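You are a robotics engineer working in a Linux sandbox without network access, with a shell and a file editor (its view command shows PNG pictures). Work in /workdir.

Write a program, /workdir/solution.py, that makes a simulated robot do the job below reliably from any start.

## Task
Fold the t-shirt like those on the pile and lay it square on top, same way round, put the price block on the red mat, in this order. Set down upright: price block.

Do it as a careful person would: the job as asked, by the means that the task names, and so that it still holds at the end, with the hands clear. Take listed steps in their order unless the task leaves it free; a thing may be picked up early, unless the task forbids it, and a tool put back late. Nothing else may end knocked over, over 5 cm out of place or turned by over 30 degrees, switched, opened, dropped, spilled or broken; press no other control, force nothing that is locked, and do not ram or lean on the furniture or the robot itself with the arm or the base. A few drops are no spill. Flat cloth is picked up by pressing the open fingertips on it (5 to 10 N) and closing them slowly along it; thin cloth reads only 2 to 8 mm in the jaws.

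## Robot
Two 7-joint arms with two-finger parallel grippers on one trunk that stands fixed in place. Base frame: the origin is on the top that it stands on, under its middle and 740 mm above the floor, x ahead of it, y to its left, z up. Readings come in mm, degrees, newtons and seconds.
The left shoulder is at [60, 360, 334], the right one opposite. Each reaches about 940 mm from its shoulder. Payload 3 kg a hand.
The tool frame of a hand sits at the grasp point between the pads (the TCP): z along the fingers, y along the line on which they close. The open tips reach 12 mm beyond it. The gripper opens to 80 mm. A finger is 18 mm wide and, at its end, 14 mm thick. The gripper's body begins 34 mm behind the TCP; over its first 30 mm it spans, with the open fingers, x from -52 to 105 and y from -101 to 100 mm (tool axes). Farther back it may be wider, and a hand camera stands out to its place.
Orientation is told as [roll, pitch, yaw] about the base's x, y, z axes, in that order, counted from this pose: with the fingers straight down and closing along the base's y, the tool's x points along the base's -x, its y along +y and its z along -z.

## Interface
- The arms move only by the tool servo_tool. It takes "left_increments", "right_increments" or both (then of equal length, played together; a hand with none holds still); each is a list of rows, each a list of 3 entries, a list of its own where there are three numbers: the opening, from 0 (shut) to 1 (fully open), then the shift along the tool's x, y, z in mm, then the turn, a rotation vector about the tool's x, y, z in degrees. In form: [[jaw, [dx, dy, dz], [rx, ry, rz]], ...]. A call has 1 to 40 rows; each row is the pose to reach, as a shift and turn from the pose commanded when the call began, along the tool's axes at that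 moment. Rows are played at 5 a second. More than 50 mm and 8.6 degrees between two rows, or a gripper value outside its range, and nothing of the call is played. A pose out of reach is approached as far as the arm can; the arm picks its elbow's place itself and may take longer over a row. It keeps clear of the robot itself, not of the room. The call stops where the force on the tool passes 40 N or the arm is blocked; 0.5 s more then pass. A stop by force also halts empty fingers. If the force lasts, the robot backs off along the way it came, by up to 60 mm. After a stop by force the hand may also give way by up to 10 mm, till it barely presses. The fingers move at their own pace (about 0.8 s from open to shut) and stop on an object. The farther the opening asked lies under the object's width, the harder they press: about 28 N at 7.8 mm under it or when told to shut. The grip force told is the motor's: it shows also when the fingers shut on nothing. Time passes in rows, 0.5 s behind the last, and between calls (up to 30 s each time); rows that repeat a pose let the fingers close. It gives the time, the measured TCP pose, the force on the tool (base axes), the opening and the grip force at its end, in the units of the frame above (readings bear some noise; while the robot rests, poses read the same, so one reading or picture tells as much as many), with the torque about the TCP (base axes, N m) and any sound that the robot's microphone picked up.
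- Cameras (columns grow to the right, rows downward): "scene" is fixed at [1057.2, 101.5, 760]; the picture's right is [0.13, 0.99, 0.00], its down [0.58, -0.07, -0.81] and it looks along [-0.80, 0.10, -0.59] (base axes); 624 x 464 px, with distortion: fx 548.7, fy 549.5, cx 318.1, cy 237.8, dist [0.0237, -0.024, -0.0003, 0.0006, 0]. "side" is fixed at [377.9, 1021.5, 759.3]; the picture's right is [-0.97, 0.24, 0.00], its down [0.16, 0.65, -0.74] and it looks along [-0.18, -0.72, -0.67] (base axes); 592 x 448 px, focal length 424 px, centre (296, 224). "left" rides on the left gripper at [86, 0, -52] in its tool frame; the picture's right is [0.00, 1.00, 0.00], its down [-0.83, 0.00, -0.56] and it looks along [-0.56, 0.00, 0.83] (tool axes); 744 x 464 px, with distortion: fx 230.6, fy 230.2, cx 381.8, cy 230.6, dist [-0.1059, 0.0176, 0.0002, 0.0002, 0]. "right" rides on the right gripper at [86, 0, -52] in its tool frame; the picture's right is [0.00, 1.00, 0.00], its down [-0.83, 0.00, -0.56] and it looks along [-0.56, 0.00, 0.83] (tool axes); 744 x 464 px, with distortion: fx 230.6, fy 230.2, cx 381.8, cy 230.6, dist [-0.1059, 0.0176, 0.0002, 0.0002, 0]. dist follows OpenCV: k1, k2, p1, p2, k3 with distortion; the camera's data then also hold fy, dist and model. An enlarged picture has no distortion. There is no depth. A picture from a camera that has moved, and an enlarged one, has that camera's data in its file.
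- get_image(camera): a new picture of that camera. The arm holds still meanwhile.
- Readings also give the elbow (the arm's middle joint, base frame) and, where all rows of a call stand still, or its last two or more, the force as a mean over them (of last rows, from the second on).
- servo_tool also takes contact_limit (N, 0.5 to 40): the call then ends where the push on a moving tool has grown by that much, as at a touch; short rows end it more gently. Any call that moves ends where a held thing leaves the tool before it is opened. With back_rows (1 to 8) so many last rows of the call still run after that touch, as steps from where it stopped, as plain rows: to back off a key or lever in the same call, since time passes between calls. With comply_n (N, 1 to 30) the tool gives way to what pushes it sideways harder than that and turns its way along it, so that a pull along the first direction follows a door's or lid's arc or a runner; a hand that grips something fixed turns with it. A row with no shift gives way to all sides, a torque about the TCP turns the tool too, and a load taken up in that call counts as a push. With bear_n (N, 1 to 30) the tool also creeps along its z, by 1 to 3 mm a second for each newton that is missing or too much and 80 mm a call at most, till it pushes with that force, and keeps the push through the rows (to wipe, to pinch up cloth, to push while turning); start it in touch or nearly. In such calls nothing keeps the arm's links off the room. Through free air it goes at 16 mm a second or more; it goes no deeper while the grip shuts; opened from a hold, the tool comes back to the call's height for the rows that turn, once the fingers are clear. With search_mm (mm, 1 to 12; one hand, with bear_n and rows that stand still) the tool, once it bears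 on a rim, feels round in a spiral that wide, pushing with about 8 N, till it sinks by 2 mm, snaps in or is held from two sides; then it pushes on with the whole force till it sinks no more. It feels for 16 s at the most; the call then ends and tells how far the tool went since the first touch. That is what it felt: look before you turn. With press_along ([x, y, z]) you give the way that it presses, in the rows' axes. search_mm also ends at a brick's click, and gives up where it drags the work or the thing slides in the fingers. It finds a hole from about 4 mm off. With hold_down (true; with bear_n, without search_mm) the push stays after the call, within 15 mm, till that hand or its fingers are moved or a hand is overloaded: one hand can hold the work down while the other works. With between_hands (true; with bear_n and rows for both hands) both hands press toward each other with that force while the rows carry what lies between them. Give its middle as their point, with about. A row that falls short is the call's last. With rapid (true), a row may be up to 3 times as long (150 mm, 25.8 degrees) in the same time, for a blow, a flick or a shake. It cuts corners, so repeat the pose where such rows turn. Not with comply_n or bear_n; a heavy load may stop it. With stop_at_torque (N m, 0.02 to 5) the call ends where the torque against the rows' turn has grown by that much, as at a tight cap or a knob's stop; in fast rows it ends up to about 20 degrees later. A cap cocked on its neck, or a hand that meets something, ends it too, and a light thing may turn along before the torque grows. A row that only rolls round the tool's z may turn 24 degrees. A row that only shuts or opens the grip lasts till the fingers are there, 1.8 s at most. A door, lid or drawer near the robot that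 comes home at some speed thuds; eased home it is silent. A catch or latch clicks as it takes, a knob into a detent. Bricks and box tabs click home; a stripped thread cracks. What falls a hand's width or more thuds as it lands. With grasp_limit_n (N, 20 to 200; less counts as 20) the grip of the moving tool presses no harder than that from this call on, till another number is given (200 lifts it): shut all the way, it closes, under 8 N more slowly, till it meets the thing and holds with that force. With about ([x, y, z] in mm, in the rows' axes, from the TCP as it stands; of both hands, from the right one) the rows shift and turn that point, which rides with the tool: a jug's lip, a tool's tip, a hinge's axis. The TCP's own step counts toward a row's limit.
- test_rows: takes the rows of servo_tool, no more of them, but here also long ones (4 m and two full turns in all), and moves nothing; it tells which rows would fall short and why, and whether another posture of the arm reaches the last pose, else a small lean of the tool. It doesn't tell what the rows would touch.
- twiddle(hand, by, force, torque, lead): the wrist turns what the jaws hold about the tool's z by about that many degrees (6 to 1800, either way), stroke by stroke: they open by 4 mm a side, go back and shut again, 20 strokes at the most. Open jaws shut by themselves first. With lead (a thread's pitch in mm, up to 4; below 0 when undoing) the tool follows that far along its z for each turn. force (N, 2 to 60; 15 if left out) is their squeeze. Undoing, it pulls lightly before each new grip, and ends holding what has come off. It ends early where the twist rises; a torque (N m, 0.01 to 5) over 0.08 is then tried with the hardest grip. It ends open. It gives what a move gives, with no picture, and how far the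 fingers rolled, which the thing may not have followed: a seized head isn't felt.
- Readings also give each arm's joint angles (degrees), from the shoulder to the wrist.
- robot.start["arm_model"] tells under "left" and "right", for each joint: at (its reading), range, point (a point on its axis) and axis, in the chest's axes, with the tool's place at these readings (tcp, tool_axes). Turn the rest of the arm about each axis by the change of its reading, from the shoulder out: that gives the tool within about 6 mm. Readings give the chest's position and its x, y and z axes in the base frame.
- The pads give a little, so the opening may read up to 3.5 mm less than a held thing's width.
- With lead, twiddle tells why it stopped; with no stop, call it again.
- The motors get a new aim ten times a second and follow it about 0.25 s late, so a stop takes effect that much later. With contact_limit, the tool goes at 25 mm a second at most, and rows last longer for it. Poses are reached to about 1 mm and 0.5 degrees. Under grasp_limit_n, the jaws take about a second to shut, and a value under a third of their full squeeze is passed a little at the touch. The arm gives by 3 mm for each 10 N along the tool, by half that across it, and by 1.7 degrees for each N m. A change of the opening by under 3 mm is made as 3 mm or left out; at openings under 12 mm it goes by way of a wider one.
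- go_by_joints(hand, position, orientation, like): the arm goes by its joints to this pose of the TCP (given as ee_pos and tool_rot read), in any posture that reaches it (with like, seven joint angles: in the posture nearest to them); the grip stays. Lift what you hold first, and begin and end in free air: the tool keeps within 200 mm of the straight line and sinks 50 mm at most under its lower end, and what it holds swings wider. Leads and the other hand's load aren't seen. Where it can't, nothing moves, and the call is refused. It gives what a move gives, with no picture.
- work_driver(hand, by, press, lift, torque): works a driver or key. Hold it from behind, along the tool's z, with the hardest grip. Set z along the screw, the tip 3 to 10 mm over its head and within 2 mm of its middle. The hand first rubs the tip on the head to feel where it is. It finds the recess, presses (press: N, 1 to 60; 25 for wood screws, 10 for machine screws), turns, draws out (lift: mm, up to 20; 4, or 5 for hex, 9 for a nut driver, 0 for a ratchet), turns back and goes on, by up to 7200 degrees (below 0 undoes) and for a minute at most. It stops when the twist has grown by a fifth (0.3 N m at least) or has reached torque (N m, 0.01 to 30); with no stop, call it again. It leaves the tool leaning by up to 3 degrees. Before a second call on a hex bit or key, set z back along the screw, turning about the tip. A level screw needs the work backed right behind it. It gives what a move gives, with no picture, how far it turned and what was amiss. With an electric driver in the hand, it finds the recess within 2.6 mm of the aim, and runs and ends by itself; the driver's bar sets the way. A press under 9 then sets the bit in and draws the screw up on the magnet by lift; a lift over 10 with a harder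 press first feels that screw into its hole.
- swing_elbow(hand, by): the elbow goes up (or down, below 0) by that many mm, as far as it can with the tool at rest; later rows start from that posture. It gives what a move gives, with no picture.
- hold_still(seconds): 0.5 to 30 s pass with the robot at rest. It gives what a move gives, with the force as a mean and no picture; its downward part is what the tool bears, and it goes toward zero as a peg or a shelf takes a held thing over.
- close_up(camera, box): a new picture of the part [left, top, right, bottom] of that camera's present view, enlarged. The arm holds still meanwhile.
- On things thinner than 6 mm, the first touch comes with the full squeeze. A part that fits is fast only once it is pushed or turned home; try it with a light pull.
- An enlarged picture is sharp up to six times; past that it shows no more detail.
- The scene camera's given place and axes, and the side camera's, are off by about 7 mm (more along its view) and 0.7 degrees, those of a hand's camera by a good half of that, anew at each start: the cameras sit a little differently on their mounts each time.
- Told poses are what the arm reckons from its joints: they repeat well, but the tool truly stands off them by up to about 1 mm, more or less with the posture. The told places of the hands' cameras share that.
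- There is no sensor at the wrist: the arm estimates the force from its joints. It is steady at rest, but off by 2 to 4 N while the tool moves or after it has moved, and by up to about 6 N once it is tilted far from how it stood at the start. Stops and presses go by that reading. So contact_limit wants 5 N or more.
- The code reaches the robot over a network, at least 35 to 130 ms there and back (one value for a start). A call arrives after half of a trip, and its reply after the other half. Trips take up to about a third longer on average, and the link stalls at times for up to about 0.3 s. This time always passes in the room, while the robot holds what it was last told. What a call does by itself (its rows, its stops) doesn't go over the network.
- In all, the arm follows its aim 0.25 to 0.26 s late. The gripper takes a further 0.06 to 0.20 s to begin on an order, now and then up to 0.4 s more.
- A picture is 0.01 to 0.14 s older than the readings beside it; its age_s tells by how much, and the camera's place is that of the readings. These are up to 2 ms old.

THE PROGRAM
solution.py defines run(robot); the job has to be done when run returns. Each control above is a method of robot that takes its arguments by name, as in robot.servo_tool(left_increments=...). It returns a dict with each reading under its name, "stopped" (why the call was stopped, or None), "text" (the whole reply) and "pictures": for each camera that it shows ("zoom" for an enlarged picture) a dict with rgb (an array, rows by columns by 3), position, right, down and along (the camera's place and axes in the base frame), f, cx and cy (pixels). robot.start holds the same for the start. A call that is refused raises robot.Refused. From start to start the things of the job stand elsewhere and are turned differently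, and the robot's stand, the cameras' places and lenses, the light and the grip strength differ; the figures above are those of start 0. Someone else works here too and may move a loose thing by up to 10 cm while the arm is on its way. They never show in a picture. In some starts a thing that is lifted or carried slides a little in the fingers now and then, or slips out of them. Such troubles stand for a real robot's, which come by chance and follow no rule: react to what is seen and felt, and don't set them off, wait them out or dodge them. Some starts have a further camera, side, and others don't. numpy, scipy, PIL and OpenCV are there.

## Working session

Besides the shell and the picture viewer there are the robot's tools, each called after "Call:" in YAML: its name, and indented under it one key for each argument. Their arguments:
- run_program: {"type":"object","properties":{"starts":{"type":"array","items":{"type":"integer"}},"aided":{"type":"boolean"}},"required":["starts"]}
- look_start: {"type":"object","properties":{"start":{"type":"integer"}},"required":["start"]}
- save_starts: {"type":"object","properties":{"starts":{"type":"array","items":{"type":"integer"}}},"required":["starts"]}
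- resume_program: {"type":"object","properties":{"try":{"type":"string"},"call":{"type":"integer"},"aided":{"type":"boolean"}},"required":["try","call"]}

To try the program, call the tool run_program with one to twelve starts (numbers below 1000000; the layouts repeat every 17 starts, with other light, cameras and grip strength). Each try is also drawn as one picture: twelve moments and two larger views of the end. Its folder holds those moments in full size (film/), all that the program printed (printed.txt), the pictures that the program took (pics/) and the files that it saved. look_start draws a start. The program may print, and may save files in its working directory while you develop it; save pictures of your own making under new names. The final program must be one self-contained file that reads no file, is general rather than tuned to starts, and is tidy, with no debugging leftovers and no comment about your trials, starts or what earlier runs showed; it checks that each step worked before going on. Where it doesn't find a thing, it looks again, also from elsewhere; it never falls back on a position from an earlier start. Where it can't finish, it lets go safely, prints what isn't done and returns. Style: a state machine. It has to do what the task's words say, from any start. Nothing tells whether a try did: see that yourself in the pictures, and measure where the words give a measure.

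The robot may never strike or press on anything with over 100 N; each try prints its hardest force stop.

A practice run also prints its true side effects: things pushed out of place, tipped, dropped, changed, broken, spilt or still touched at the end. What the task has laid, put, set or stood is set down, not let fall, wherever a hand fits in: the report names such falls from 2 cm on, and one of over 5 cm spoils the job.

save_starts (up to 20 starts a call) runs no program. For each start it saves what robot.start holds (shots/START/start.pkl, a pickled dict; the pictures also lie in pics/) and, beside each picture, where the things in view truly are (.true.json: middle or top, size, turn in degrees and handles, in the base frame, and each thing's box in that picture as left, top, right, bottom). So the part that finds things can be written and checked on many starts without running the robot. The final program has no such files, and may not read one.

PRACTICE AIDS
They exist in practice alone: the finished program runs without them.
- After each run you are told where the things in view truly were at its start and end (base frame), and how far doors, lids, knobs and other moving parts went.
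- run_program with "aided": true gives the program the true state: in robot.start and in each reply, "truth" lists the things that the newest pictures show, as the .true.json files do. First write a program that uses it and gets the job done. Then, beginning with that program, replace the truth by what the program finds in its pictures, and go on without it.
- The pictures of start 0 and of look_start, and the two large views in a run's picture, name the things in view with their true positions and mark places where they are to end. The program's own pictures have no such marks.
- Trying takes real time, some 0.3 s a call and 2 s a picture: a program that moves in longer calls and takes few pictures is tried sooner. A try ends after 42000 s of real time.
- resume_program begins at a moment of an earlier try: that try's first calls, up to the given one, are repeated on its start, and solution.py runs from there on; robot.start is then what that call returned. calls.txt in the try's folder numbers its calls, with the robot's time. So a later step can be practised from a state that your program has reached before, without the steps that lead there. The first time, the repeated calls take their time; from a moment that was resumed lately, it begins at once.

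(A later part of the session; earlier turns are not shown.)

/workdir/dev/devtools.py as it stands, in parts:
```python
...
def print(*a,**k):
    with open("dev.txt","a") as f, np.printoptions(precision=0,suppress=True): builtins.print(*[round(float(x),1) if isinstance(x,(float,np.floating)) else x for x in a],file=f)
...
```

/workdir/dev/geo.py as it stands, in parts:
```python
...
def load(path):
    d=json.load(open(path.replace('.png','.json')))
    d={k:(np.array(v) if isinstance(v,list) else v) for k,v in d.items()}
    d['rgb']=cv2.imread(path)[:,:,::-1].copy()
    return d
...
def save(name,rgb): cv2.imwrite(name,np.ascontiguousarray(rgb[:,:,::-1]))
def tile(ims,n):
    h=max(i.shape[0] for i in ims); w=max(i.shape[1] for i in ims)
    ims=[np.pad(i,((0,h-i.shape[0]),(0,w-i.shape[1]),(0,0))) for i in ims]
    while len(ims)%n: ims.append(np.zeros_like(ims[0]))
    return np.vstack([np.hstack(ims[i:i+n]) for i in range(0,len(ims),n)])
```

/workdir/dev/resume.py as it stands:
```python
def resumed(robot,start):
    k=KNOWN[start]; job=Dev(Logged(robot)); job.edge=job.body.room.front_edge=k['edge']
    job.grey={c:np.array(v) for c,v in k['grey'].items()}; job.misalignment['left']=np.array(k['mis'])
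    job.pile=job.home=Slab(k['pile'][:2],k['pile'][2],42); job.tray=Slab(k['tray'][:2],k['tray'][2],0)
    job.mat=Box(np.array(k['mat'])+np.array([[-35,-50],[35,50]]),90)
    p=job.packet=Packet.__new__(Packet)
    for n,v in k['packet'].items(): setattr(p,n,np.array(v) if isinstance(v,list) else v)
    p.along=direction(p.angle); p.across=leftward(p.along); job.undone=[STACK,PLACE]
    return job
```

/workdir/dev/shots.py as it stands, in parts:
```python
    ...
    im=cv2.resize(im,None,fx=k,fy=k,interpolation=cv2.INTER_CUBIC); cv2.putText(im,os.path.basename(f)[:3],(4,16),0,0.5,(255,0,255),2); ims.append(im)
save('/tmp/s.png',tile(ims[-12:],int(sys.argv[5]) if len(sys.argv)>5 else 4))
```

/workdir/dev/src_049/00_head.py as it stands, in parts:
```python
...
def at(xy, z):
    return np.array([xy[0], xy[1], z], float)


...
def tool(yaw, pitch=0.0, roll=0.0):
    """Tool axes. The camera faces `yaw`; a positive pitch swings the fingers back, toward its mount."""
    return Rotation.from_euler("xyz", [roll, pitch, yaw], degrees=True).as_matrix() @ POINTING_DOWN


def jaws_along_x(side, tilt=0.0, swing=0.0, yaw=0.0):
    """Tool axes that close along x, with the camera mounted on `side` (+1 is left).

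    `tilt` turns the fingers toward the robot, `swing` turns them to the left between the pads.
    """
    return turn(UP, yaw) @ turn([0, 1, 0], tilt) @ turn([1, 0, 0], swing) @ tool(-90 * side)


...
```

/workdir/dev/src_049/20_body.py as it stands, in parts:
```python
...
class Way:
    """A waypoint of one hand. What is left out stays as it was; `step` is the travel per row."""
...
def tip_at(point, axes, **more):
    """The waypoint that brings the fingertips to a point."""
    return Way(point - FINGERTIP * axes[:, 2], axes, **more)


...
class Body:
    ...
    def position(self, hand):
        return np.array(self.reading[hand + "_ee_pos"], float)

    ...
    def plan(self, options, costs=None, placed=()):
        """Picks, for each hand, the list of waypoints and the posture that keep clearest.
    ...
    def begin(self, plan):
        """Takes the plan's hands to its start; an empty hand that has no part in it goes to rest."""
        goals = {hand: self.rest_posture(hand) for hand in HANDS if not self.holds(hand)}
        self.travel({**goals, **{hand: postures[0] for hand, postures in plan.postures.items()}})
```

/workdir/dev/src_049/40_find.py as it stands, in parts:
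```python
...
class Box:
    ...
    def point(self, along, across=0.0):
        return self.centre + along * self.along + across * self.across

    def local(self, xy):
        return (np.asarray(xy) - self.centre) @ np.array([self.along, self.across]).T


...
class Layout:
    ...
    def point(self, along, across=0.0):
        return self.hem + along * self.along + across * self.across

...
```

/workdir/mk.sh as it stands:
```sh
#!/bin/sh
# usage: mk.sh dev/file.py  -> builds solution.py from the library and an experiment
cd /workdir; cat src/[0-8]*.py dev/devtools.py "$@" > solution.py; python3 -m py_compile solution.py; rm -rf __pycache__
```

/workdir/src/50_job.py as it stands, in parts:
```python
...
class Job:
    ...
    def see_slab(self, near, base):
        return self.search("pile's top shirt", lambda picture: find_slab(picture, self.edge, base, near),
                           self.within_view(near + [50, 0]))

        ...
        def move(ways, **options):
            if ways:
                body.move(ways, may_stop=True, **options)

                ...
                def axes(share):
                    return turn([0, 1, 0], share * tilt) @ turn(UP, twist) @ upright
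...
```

Call:
resume_program:
  try: "050_start170"
  call: 152
  aided: true

```text
start 170: the program ran to its end; ended at 385 s after 16 calls; force stops 0; side effects: shop tees was pushed out of place; shop tees is still touched; shop tee is still touched; picture: runs/052_start170/film.png
truly, at the start (base frame, mm): yellow t-shirt middle [233.0, -87.0, 26.0], its own corners (two of the hem, then the upper outer ends) [[215.0, -82.0, 1.0], [254.0, -136.0, 1.0], [279.0, -170.0, 5.0], [161.0, -20.0, 1.0]], the middle of its top edge [244.0, -201.0, 1.0], 24% lying open; price block middle [302.0, 683.0, 18.0], turned -17.0 degrees; red mat top [347.0, 515.0, 3.0], turned 90.0 degrees; folded yellow t-shirt middle [92.0, 570.0, 52.0], turned 102.0 degrees; folded yellow t-shirt middle [86.0, 571.0, 31.0], turned 104.0 degrees; folded yellow t-shirt middle [81.0, 563.0, 10.0], turned 101.0 degrees
truly, at the end (base frame, mm): yellow t-shirt middle [376.0, 238.0, 45.0], its own corners (two of the hem, then the upper outer ends) [[314.0, 220.0, 30.0], [321.0, 307.0, 44.0], [315.0, 222.0, 39.0], [335.0, 255.0, 33.0]], the middle of its top edge [269.0, 251.0, 24.0], 26% lying open; price block middle [381.0, 743.0, 18.0], turned -18.0 degrees; red mat top [347.0, 515.0, 3.0], turned 90.0 degrees; folded yellow t-shirt middle [361.0, 235.0, 18.0], turned 89.0 degrees
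```

Call:
resume_program:
  try: "050_start173"
  call: 152
  aided: true

```text
start 173: the program ran to its end; ended at 381 s after 16 calls; force stops 0; side effects: shop tees was pushed out of place; shop tees is still touched; shop tee is still touched; picture: runs/053_start173/film.png
truly, at the start (base frame, mm): yellow t-shirt middle [176.0, -32.0, 26.0], its own corners (two of the hem, then the upper outer ends) [[159.0, -24.0, 1.0], [189.0, -83.0, 1.0], [208.0, -121.0, 5.0], [114.0, 46.0, 1.0]], the middle of its top edge [169.0, -146.0, 1.0], 24% lying open; price block middle [372.0, 685.0, 18.0], turned 116.0 degrees; red mat top [347.0, 565.0, 3.0], turned 90.0 degrees; folded yellow t-shirt middle [167.0, 654.0, 52.0], turned 109.0 degrees; folded yellow t-shirt middle [161.0, 660.0, 31.0], turned 110.0 degrees; folded yellow t-shirt middle [158.0, 651.0, 10.0], turned 108.0 degrees
truly, at the end (base frame, mm): yellow t-shirt middle [369.0, 270.0, 44.0], its own corners (two of the hem, then the upper outer ends) [[328.0, 230.0, 39.0], [339.0, 317.0, 45.0], [293.0, 313.0, 32.0], [312.0, 282.0, 26.0]], the middle of its top edge [254.0, 253.0, 23.0], 30% lying open; price block middle [381.0, 834.0, 18.0], turned 176.0 degrees; red mat top [347.0, 565.0, 3.0], turned 90.0 degrees; folded yellow t-shirt middle [359.0, 268.0, 19.0], turned 89.0 degrees
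```

```bash
cd /workdir; for d in 051_start168 052_start170 053_start173; do echo == $d; grep -E "^AT|  T |#.*servo|BEGIN" runs/$d/dev.txt | paste -sd' ' | sed 's/#/\n#/g' | cut -c1-190; done; cat > dev/hand.py <<'E'
"""hand.py RUNDIR...: crops of the left hand camera's pictures round the fingers"""
import sys,glob,os
from geo import *
ims=[]; n=0
for r in sys.argv[1:]:
    fs=sorted(f for f in glob.glob('/workdir/runs/%s/pics/*_left.png'%r) if '/000_' not in f)
    fs=fs[-int(os.environ.get('N',7)):]; n=len(fs)
    for f in fs:
        im=load(f)['rgb'][190:370,292:472]; im=cv2.resize(im,None,fx=1.5,fy=1.5,interpolation=cv2.INTER_CUBIC)
        cv2.putText(im,r[-3:]+' '+os.path.basename(f)[:3],(4,16),0,0.5,(255,0,255),2); ims.append(im)
save('/tmp/s.png',tile(ims,min(n,7)))
E
cd dev; python3 hand.py 051_start168 052_start170 053_start173
```

```text
== 051_start168
BEGIN 168   
#2 servo t=325 (+1.3, real 1) L [526, 242, -2] [-45, 0, -88] F[2, 2, -2] gap 29.5/0.1    
#3 servo t=326 (+1.2, real 5) L [500, 242, -8] [-60, 0, -88] F[4, 2, 0] gap 29.5/0.7  AT scoop2   T [362, 242, 10] y88.0 t0|   
#5 servo t=327 (+1.0, real 8) L [500, 243, 2] [-60, 0, -88] F[1, 3, -3] gap 29.5/0.0  AT scoop3   T [362, 242, 10] y88.0 t0|   
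#7 servo t=329 (+1.2, real 8) L [492, 242, 15] [-62, 0, -88] F[3, 3, -2] gap 29.5/0.1  AT scoop4   T [362, 242, 10] y88.0 t0|   
#9 servo t=330 (+1.4, real 13) L [477, 241, 13] [-76, 0, -88] F[2, 4, -2] gap 29.5/0.0  AT scoop5   T [362, 242, 10] y88.0 t0|   
#11 servo t=331 (+1.4, real 13) L [457, 241, 10] [-87, 0, -88] F[3, 4, -2] gap 29.5/0.1  AT scoop6   T [362, 242, 10] y88.0 t0|   
#13 servo t=333 (+1.2, real 11) L [454, 240, 25] [-86, 0, -88] F[3, 3, -4] gap 29.5/0.3  AT scoop7   T [360, 242, 16] y88.0 t3|   
#15 servo t=339 (+6.0, real 58) L [454, 241, 24] [-87, 0, -88] F[3, 3, -3] gap 21.8/21.9  AT shut   T [359, 243, 18] y88.0 t4|
== 052_start170
BEGIN 170   
#2 servo t=372 (+1.3, real 3) L [528, 231, -2] [-45, 0, -90] F[0, 0, 1] gap 30.4/0.0    
#3 servo t=373 (+1.2, real 6) L [501, 231, -8] [-60, 0, -90] F[1, 1, 2] gap 30.6/0.3  AT scoop2   T [363, 235, 10] y89.0 t0|   
#5 servo t=374 (+1.0, real 8) L [500, 231, 2] [-60, 0, -90] F[0, 1, 0] gap 30.4/0.1  AT scoop3   T [363, 235, 10] y89.0 t0|   
#7 servo t=375 (+1.2, real 10) L [494, 231, 14] [-62, 0, -90] F[0, 0, 0] gap 30.4/0.1  AT scoop4   T [363, 235, 10] y89.0 t0|   
#9 servo t=376 (+1.4, real 15) L [477, 232, 12] [-76, 0, -90] F[1, 1, 2] gap 30.4/0.0  AT scoop5   T [363, 235, 10] y89.0 t0|   
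#11 servo t=378 (+1.4, real 15) L [458, 232, 9] [-87, 0, -90] F[0, 0, 2] gap 30.5/0.1  AT scoop6   T [363, 235, 10] y89.0 t0|   
#13 servo t=379 (+1.3, real 13) L [456, 231, 24] [-86, 0, -90] F[-1, 1, 0] gap 30.5/0.1  AT scoop7   T [362, 235, 15] y89.0 t2|   
#15 servo t=385 (+6.0, real 55) L [456, 232, 25] [-87, 0, -90] F[-1, 1, 6] gap 21.7/33.3  AT shut   T [361, 235, 18] y89.0 t4|
== 053_start173
BEGIN 173   
#2 servo t=367 (+1.4, real 4) L [525, 266, -2] [-45, 0, -90] F[-2, -4, -1] gap 29.8/0.0    
#3 servo t=368 (+1.2, real 10) L [498, 266, -8] [-60, 0, -90] F[-3, -1, -2] gap 29.8/0.0  AT scoop2   T [360, 267, 10] y89.0 t0|   
#5 servo t=369 (+1.0, real 9) L [498, 266, 2] [-60, 0, -90] F[-4, -1, -2] gap 29.8/0.1  AT scoop3   T [360, 267, 10] y89.0 t0|   
#7 servo t=371 (+1.3, real 10) L [491, 267, 16] [-62, 0, -90] F[-2, -2, -1] gap 29.8/0.1  AT scoop4   T [360, 267, 10] y89.0 t0|   
#9 servo t=372 (+1.4, real 12) L [475, 266, 13] [-76, 0, -90] F[-2, -3, -1] gap 29.8/0.1  AT scoop5   T [360, 267, 10] y89.0 t0|   
#11 servo t=374 (+1.5, real 13) L [455, 266, 11] [-87, 0, -90] F[-2, -3, 0] gap 29.8/0.1  AT scoop6   T [360, 267, 10] y89.0 t0|   
#13 servo t=375 (+1.3, real 12) L [453, 266, 25] [-86, 0, -90] F[-2, -3, -2] gap 29.8/0.0  AT scoop7   T [360, 268, 16] y89.0 t3|   
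#15 servo t=381 (+6.0, real 54) L [453, 266, 26] [-87, 0, -90] F[-1, -3, 3] gap 21.6/33.9  AT shut   T [359, 268, 19] y89.0 t4|
```

View /tmp/s.png

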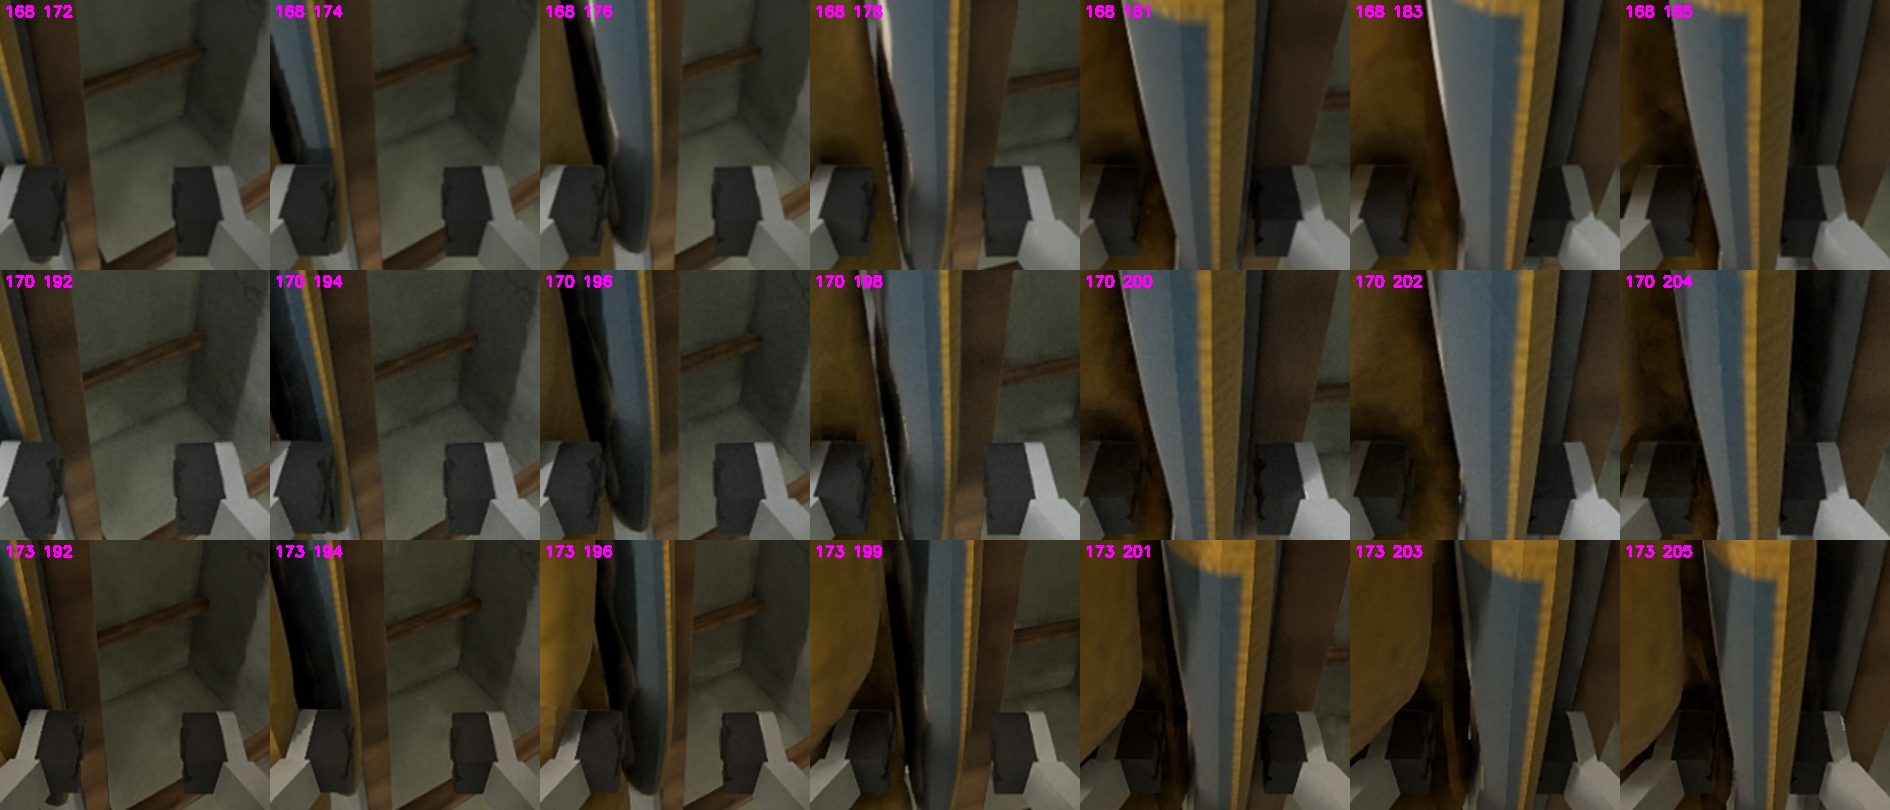

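```bash
cd /workdir/dev; cat > hand.py <<'E'
"""hand.py RUNDIR...: crops of the left hand camera's pictures round the fingers, up is up"""
import sys,glob,os
from geo import *
ims=[]; n=0
for r in sys.argv[1:]:
    fs=sorted(f for f in glob.glob('/workdir/runs/%s/pics/*_left.png'%r) if '/000_' not in f)
    a,b=eval(os.environ.get('N','-5,None')); fs=fs[a:b]; n=len(fs)
    for f in fs:
        p=load(f); im=p['rgb'][225:385,290:474]
        im=np.rot90(im,-1) if p['right'][2]<0 else np.rot90(im,1)[:,::-1]
        im=(255*(np.ascontiguousarray(im[:130])/255.)**0.55).astype(np.uint8)
        im=cv2.resize(im,None,fx=2.3,fy=2.3,interpolation=cv2.INTER_CUBIC)
        cv2.putText(im,r[:3]+' '+r[-3:]+' '+os.path.basename(f)[:3],(4,16),0,0.5,(255,0,255),2); ims.append(im)
save('/tmp/s.png',tile(ims,min(n,5)))
E
python3 hand.py 051_start168 052_start170 053_start173
```

```text
(no output)
```

View /tmp/s.png

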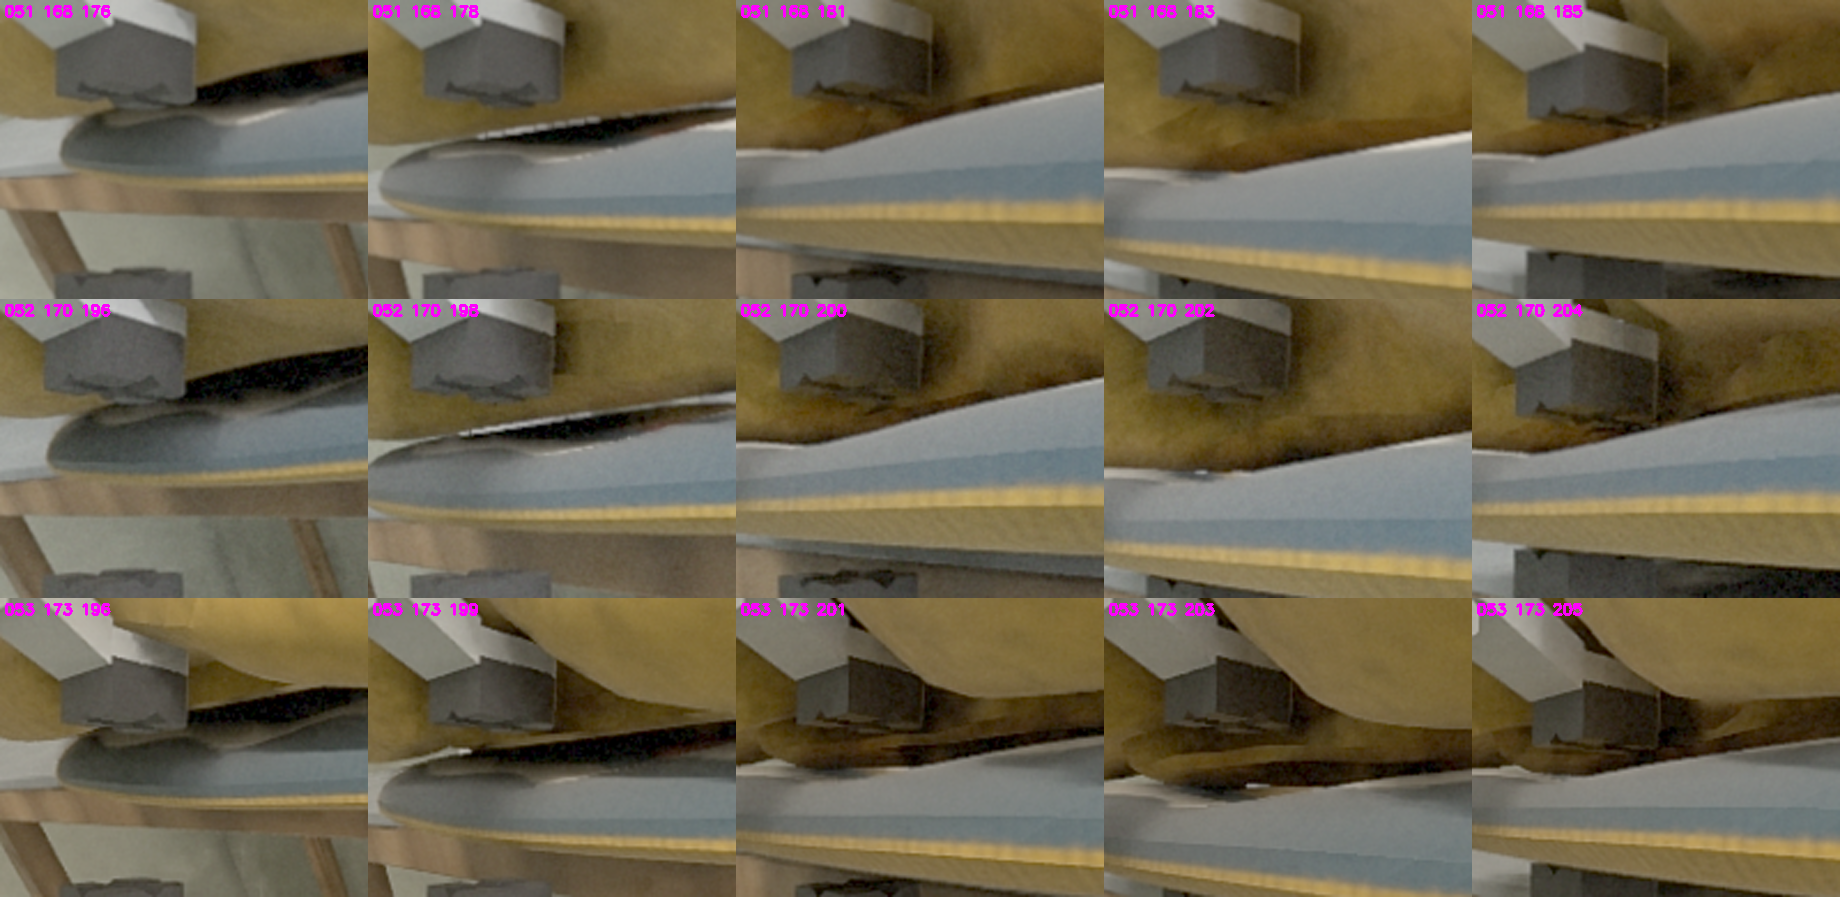

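```bash
cd /workdir/dev; cat > e32.py <<'E'
def run(robot):
    job=resumed(robot,168); b=job.body; print("BEGIN")
    s=job.see_slab(job.pile.centre,21)
    print([t for t in b.reading["truth"] if t["name"].startswith("folded")])
    def w(d,z,**m): return tip_at(at(s.point(108-d+9),z),tool(s.angle),**m)
    b.begin(b.plan({"left":[[w(0,90),w(0,40),w(90,40)]]}))
    b.move({"left":[Way(jaw=0,rows=4)]})
    for d in (90,40,30,22,15,10,5,0,-3,-6,-40):
        b.move({"left":[w(d,52),w(d,45 if d>-20 else 6,step=10)]})
        b.move({"left":[w(d,22 if d>-20 else -4,step=0.8)]},may_stop=True,contact_limit=5)
        b.move({"left":[Way(rows=4)]},may_stop=True)
        print("PROBE",d,b.position("left")[2]-12,b.reading["left_contact_force"][2],s.local(b.position("left")[:2])[0]-9)
        b.move({"left":[w(d,52)]})
    job.see_slab(job.pile.centre,21)
E
cd ..; ./mk.sh dev/known050.py dev/resume.py dev/e32.py
```

```text
(no output)
```

Call:
resume_program:
  try: "050_start168"
  call: 135
  aided: true

```text
start 168: the program crashed; ended at 323 s after 2 calls; force stops 0; side effects: shop tees was pushed out of place; picture: runs/054_start168/film.png
truly, at the start (base frame, mm): yellow t-shirt middle [237.0, -55.0, 26.0], its own corners (two of the hem, then the upper outer ends) [[223.0, -42.0, 1.0], [231.0, -108.0, 1.0], [237.0, -150.0, 5.0], [206.0, 38.0, 1.0]], the middle of its top edge [191.0, -161.0, 1.0], 24% lying open; price block middle [384.0, 644.0, 18.0], turned -89.0 degrees; red mat top [347.0, 565.0, 3.0], turned 90.0 degrees; folded yellow t-shirt middle [145.0, 572.0, 52.0], turned 61.0 degrees
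truly, at the end (base frame, mm): yellow t-shirt middle [383.0, 239.0, 35.0], its own corners (two of the hem, then the upper outer ends) [[316.0, 213.0, 31.0], [324.0, 300.0, 48.0], [331.0, 308.0, 47.0], [353.0, 206.0, 34.0]], the middle of its top edge [275.0, 232.0, 22.0], 27% lying open; price block middle [384.0, 644.0, 18.0], turned -89.0 degrees; red mat top [347.0, 565.0, 3.0], turned 90.0 degrees; folded yellow t-shirt middle [148.0, 576.0, 31.0], turned 62.0 degrees; folded yellow t-shirt middle [140.0, 573.0, 10.0], turned 60.0 degrees
Traceback (most recent call last):
  File "solution.py", line 2017, in run
    b.begin(b.plan({"left":[[w(0,90),w(0,40),w(90,40)]]}))
            ~~~~~~^^^^^^^^^^^^^^^^^^^^^^^^^^^^^^^^^^^^^^^
  File "solution.py", line 1944, in _logged_plan
    p=_plan(self,*a,**k); explain(self,"",p); return p
  File "solution.py", line 421, in plan
    raise NoRoom("the arms have no room for the move")
<run_path>.NoRoom: the arms have no room for the move
```

```bash
cd /workdir; d=$(ls -d runs/*_start168 | tail -1); grep -E "PROBE|slab|  T|name" $d/dev.txt | cut -c1-400
```

```text
slab [149. 576.] -26.5
  T [148, 576, 31] y62.0 t0| [140, 573, 10] y60.0 t0|
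[{'name': 'folded yellow t-shirt', 'centre': [148.0, 576.0, 31.0], 'size': [189.0, 229.0, 21.0], 'yaw': 62.0, 'tilt': 0, 'foot_top_z': [18.0, 43.0]}, {'name': 'folded yellow t-shirt', 'centre': [140.0, 573.0, 10.0], 'size': [189.0, 229.0, 21.0], 'yaw': 60.0, 'tilt': 0, 'foot_top_z': [-2.0, 22.0]}]
```

```bash
cd /workdir/dev; cat > e32.py <<'E'
def run(robot):
    job=resumed(robot,168); b=job.body; print("BEGIN")
    s=job.see_slab(job.pile.centre,21)
    opts=list(itertools.product((0,180),(0,30,50),(0,8)))
    def W(o,d,z,**m): return tip_at(at(s.point(108-d+9,o[1]),z),tool(s.angle+o[0],0,o[2]*np.cos(np.radians(o[0]))*0),**m)
    p=b.plan({"left":[[W(o,0,90),W(o,0,40),W(o,50,40)] for o in opts]},{"left":[o[1]*0.2 for o in opts]}); o=opts[p.option["left"]]; print(o)
    def w(*a,**m): return W(o,*a,**m)
    b.begin(p)
    b.move({"left":[Way(jaw=0,rows=4)]})
    for d in (50,30,22,15,10,5,0,-3,-6,-40):
        b.move({"left":[w(d,52),w(d,45 if d>-20 else 6,step=10)]})
        b.move({"left":[w(d,22 if d>-20 else -4,step=0.8)]},may_stop=True,contact_limit=5)
        b.move({"left":[Way(rows=4)]},may_stop=True)
        print("PROBE",d,b.position("left")[2]-12,b.reading["left_contact_force"][2],s.local(b.position("left")[:2])[0]-9)
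        b.move({"left":[w(d,52)]})
    job.see_slab(job.pile.centre,21)
E
cd ..; ./mk.sh dev/known050.py dev/resume.py dev/e32.py; cd dev; cat fake.py | head -60
```

```text
"""Kinematic stand-in for the robot, to catch crashes and clearance trouble offline."""
import pickle, json, sys, os, numpy as np
class Refused(Exception): pass
class Fake:
    Refused=Refused
    def __init__(s,G,n,truth=None):
        s.G=G; s.start=pickle.load(open(f'/workdir/shots/{n}/start.pkl','rb'))
        s.start['truth']=json.load(open(f'/workdir/shots/{n}/pics/000_scene.true.json'))['things']
        s.arms={h:G['Arm'](s.start['arm_model'][h],np.array(s.start['chest position']),s.start['chest axes']) for h in G['HANDS']}
        s.room=G['Room'](s.arms); s.q={h:np.array(s.start[h+'_joint angles']) for h in s.arms}; s.jaw={h:1.0 for h in s.arms}; s.t=0; s.hook=truth
    def read(s):
        r=dict(s.start); r['clock']=s.t; r['stopped']=None
        for h,a in s.arms.items():
            p,R=a.pose(s.q[h][None]); r[h+'_ee_pos']=p[0].tolist(); r[h+'_tool_rot']=s.G['tool_angles'](R[0]).tolist(); r[h+'_joint angles']=s.q[h].tolist(); r[h+'_finger_gap']=max(4,80*s.jaw[h]); r[h+'_grip_force']=20
        if s.hook: s.hook(s,r)
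        return r
    def check(s,qs):
        n=max(len(v) for v in qs.values()); full={h:qs.get(h,np.tile(s.q[h],(n,1))) for h in s.arms}
        c={h:s.room.clearance(h,qs[h]).min() for h in qs}; c['between']=s.room.between(full).min()
        if min(c.values())<10: print('     !! clearance',{k:round(v) for k,v in c.items()})
        for h in qs: s.q[h]=qs[h][-1]
    def servo_tool(s,**kw):
        Rot=s.G['Rotation']; qs={}
        for h,a in s.arms.items():
            rows=kw.get(h+'_increments')
            if not rows: continue
            p,R=a.pose(s.q[h][None]); P=np.array([p[0]+R[0]@r[1] for r in rows]); A=np.array([R[0]@Rot.from_rotvec(r[2],degrees=True).as_matrix() for r in rows])
            q,m=a.follow(s.q[h][None],P[None],A[None]); qs[h]=q[0]; s.jaw[h]=rows[-1][0]; n=len(rows)
            if m[0]>4: print('     !! miss',h,m[0])
        s.check(qs); s.t+=0.2*n+0.5; r=s.read()
        if kw.get('contact_limit')==7: r['stopped']='touch'
        return r
    def go_by_joints(s,hand,position,orientation,like):
        s.check({hand:np.linspace(s.q[hand],like,20)}); s.t+=3; return s.read()
    def get_image(s,camera): r=s.read(); r["pictures"]=s.start["pictures"]; return r
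    def close_up(s,camera,box): r=s.read(); r['pictures']={'zoom':s.start['pictures'][camera]}; return r
    def hold_still(s,seconds): s.t+=seconds; return s.read()
if __name__=='__main__':
    G={}; exec(open('/workdir/solution.py').read(),G); os.chdir('/tmp')
    def hook(s,r):
        held=[h for h in s.arms if s.jaw[h]==0 and r[h+'_ee_pos'][2]>300]
        if held:
            p=np.array(r[held[0]+'_ee_pos']); sd=G['SIDE'][held[0]]
            t=dict(r['truth'][0]); t['own_corners']=[(p+[0,-70*sd,-d]).tolist() for d in (290,430,420,0)]; r['truth']=[t]
    f=Fake(G,int(sys.argv[1]),hook)
    if len(sys.argv)>2: f.start["truth"][0].update(eval(sys.argv[2]))
    G["run"](f)
```

```bash
cd /workdir/dev; cat > e32.py <<'E'
def run(robot):
    job=resumed(robot,168); b=job.body; print("BEGIN")
    s=job.see_slab(job.pile.centre,21)
    def w(d,z,**m): return tip_at(at(s.point(108-d-7.8),z+4.5),tool(s.angle,30),**m)
    b.begin(b.plan({"left":[[w(0,90),w(0,40),w(40,40)]]}))
    b.move({"left":[Way(jaw=0,rows=4)]})
    for d in (40,30,22,15,10,5,0,-3,-50):
        b.move({"left":[w(d,52),w(d,45 if d>-20 else 6,step=10)]})
        b.move({"left":[w(d,22 if d>-20 else -4,step=0.8)]},may_stop=True,contact_limit=5)
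        b.move({"left":[Way(rows=4)]},may_stop=True)
        tip=b.position("left")+12*b.axes("left")[:,2]
        print("PROBE",d,tip[2]-4.5,b.reading["left_contact_force"][2],108-7.8-s.local(tip[:2])[0])
        b.move({"left":[w(d,52)]})
    job.see_slab(job.pile.centre,21)
E
cd ..; ./mk.sh dev/known050.py dev/resume.py dev/e32.py
```

```text
(no output)
```

Call:
resume_program:
  try: "050_start168"
  call: 135
  aided: true

```text
start 168: the program ran to its end; ended at 380 s after 43 calls; force stops 0; side effects: shop tees was pushed out of place; picture: runs/055_start168/film.png
truly, at the start (base frame, mm): yellow t-shirt middle [237.0, -55.0, 26.0], its own corners (two of the hem, then the upper outer ends) [[223.0, -42.0, 1.0], [231.0, -108.0, 1.0], [237.0, -150.0, 5.0], [206.0, 38.0, 1.0]], the middle of its top edge [191.0, -161.0, 1.0], 24% lying open; price block middle [384.0, 644.0, 18.0], turned -89.0 degrees; red mat top [347.0, 565.0, 3.0], turned 90.0 degrees; folded yellow t-shirt middle [145.0, 572.0, 52.0], turned 61.0 degrees
truly, at the end (base frame, mm): yellow t-shirt middle [383.0, 239.0, 35.0], its own corners (two of the hem, then the upper outer ends) [[316.0, 213.0, 31.0], [324.0, 300.0, 48.0], [331.0, 308.0, 47.0], [353.0, 206.0, 34.0]], the middle of its top edge [275.0, 232.0, 22.0], 27% lying open; price block middle [384.0, 644.0, 18.0], turned -89.0 degrees; red mat top [347.0, 565.0, 3.0], turned 90.0 degrees; folded yellow t-shirt middle [148.0, 576.0, 31.0], turned 62.0 degrees; folded yellow t-shirt middle [140.0, 573.0, 10.0], turned 60.0 degrees
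```

```bash
cd /workdir; d=$(ls -d runs/*_start168 | tail -1); grep -E "PROBE|slab|  T|name" $d/dev.txt | cut -c1-400
```

```text
slab [150. 577.] -27.4
  T [148, 576, 31] y62.0 t0| [140, 573, 10] y60.0 t0|
PROBE 40 41.9 0.4 40.1
PROBE 30 41.7 0.2 30.1
PROBE 22 41.5 -0.2 22.0
PROBE 15 41.6 -0.3 15.1
PROBE 10 41.6 0.7 10.1
PROBE 5 41.4 0.4 4.7
PROBE 0 39.4 0.5 -0.4
PROBE -3 37.7 -0.9 -3.1
PROBE -50 0.2 -0.1 -49.1
slab [150. 576.] -26.5
  T [148, 576, 31] y62.0 t0| [140, 573, 10] y60.0 t0|
```

```bash
cd /workdir/dev; cat > /tmp/par.py <<'E'
def scoop2(self, side, depth):
    def way(reach, z, slope, **more):
        axes = jaws_along_x(side, 90 - slope, 0, self.angle)
        upper_tip = at(self.point(self.LENGTH / 2 - reach), self.base + z)
        return tip_at(upper_tip - 15 * axes[:, 1] * np.sign(axes[2, 1]), axes, **more)
    return [way(-38, 100, 45, jaw=30 / 80), way(-34, 1, 45), way(-10, 1, 45, step=8), way(-7, 8.5, 45, step=4),
            way(2.5, 19, 45, step=4), way(7, 22, 28, step=4), way(13, 23, 13, step=4), way(depth, 23, 3, step=5),
            self.way(side, 4, 4, self.THICKNESS, depth, step=6)]
def release2(self, side, depth):
    slope, tipped, opening, last, lift = (42, 16, 66, 20, -5) if self.base else (25, 10, 80, 18, -8)
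    return [self.way(side, tipped, tipped, self.THICKNESS, depth, 0, 25, step=12),
            self.way(side, tipped, tipped, self.THICKNESS, depth, step=8),
            Way(jaw=0.5 * opening / 80), Way(jaw=0.8 * opening / 80), Way(jaw=opening / 80, rows=2),
            self.way(side, tipped / 4, (slope + tipped) / 2, opening, (depth + last) / 2, step=6),
            self.way(side, 0, slope, opening, last, 0, lift, step=5), Way(),
            self.way(side, 0, slope, opening, last, 65, lift, step=10),
            self.way(side, 0, slope, opening, last, 75, 110)]
STARTS=(168,170,173); DEPTH=31; TAKE=scoop2; RELEASE=release2; ANYWAY=0
E
cd ..; ./mk.sh dev/known050.py dev/resume.py /tmp/par.py dev/e31.py
```

```text
(no output)
```

Call:
resume_program:
  try: "050_start168"
  call: 135
  aided: true

```text
start 168: the program ran to its end; ended at 365 s after 43 calls; force stops 0; side effects: none; picture: runs/056_start168/film.png
truly, at the start (base frame, mm): yellow t-shirt middle [237.0, -55.0, 26.0], its own corners (two of the hem, then the upper outer ends) [[223.0, -42.0, 1.0], [231.0, -108.0, 1.0], [237.0, -150.0, 5.0], [206.0, 38.0, 1.0]], the middle of its top edge [191.0, -161.0, 1.0], 24% lying open; price block middle [384.0, 644.0, 18.0], turned -89.0 degrees; red mat top [347.0, 565.0, 3.0], turned 90.0 degrees; folded yellow t-shirt middle [145.0, 572.0, 52.0], turned 61.0 degrees
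truly, at the end (base frame, mm): yellow t-shirt middle [151.0, 566.0, 77.0], its own corners (two of the hem, then the upper outer ends) [[81.0, 569.0, 71.0], [124.0, 647.0, 87.0], [134.0, 651.0, 86.0], [111.0, 548.0, 75.0]], the middle of its top edge [48.0, 604.0, 64.0], 27% lying open; price block middle [384.0, 644.0, 18.0], turned -89.0 degrees; red mat top [347.0, 565.0, 3.0], turned 90.0 degrees; folded yellow t-shirt middle [147.0, 573.0, 52.0], turned 62.0 degrees; folded yellow t-shirt middle [147.0, 576.0, 31.0], turned 63.0 degrees; folded yellow t-shirt middle [140.0, 574.0, 10.0], turned 60.0 degrees
```

Call:
resume_program:
  try: "050_start170"
  call: 152
  aided: true

```text
start 170: the program ran to its end; ended at 412 s after 43 calls; force stops 0; side effects: none; picture: runs/057_start170/film.png
truly, at the start (base frame, mm): yellow t-shirt middle [233.0, -87.0, 26.0], its own corners (two of the hem, then the upper outer ends) [[215.0, -82.0, 1.0], [254.0, -136.0, 1.0], [279.0, -170.0, 5.0], [161.0, -20.0, 1.0]], the middle of its top edge [244.0, -201.0, 1.0], 24% lying open; price block middle [302.0, 683.0, 18.0], turned -17.0 degrees; red mat top [347.0, 515.0, 3.0], turned 90.0 degrees; folded yellow t-shirt middle [92.0, 570.0, 52.0], turned 102.0 degrees; folded yellow t-shirt middle [86.0, 571.0, 31.0], turned 104.0 degrees; folded yellow t-shirt middle [81.0, 563.0, 10.0], turned 101.0 degrees
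truly, at the end (base frame, mm): yellow t-shirt middle [99.0, 579.0, 78.0], its own corners (two of the hem, then the upper outer ends) [[42.0, 546.0, 66.0], [31.0, 633.0, 80.0], [42.0, 549.0, 75.0], [55.0, 585.0, 68.0]], the middle of its top edge [-11.0, 567.0, 64.0], 27% lying open; price block middle [381.0, 743.0, 18.0], turned -18.0 degrees; red mat top [347.0, 515.0, 3.0], turned 90.0 degrees; folded yellow t-shirt middle [89.0, 573.0, 52.0], turned 101.0 degrees; folded yellow t-shirt middle [84.0, 571.0, 31.0], turned 104.0 degrees; folded yellow t-shirt middle [81.0, 563.0, 10.0], turned 101.0 degrees
```

Call:
resume_program:
  try: "050_start173"
  call: 152
  aided: true

```text
start 173: the program ran to its end; ended at 411 s after 44 calls; force stops 0; side effects: none; picture: runs/058_start173/film.png
truly, at the start (base frame, mm): yellow t-shirt middle [176.0, -32.0, 26.0], its own corners (two of the hem, then the upper outer ends) [[159.0, -24.0, 1.0], [189.0, -83.0, 1.0], [208.0, -121.0, 5.0], [114.0, 46.0, 1.0]], the middle of its top edge [169.0, -146.0, 1.0], 24% lying open; price block middle [372.0, 685.0, 18.0], turned 116.0 degrees; red mat top [347.0, 565.0, 3.0], turned 90.0 degrees; folded yellow t-shirt middle [167.0, 654.0, 52.0], turned 109.0 degrees; folded yellow t-shirt middle [161.0, 660.0, 31.0], turned 110.0 degrees; folded yellow t-shirt middle [158.0, 651.0, 10.0], turned 108.0 degrees
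truly, at the end (base frame, mm): yellow t-shirt middle [171.0, 657.0, 78.0], its own corners (two of the hem, then the upper outer ends) [[147.0, 606.0, 74.0], [126.0, 690.0, 79.0], [84.0, 668.0, 68.0], [113.0, 648.0, 63.0]], the middle of its top edge [67.0, 599.0, 63.0], 30% lying open; price block middle [381.0, 834.0, 18.0], turned 176.0 degrees; red mat top [347.0, 565.0, 3.0], turned 90.0 degrees; folded yellow t-shirt middle [168.0, 654.0, 52.0], turned 110.0 degrees; folded yellow t-shirt middle [159.0, 660.0, 31.0], turned 110.0 degrees; folded yellow t-shirt middle [156.0, 650.0, 10.0], turned 108.0 degrees
```

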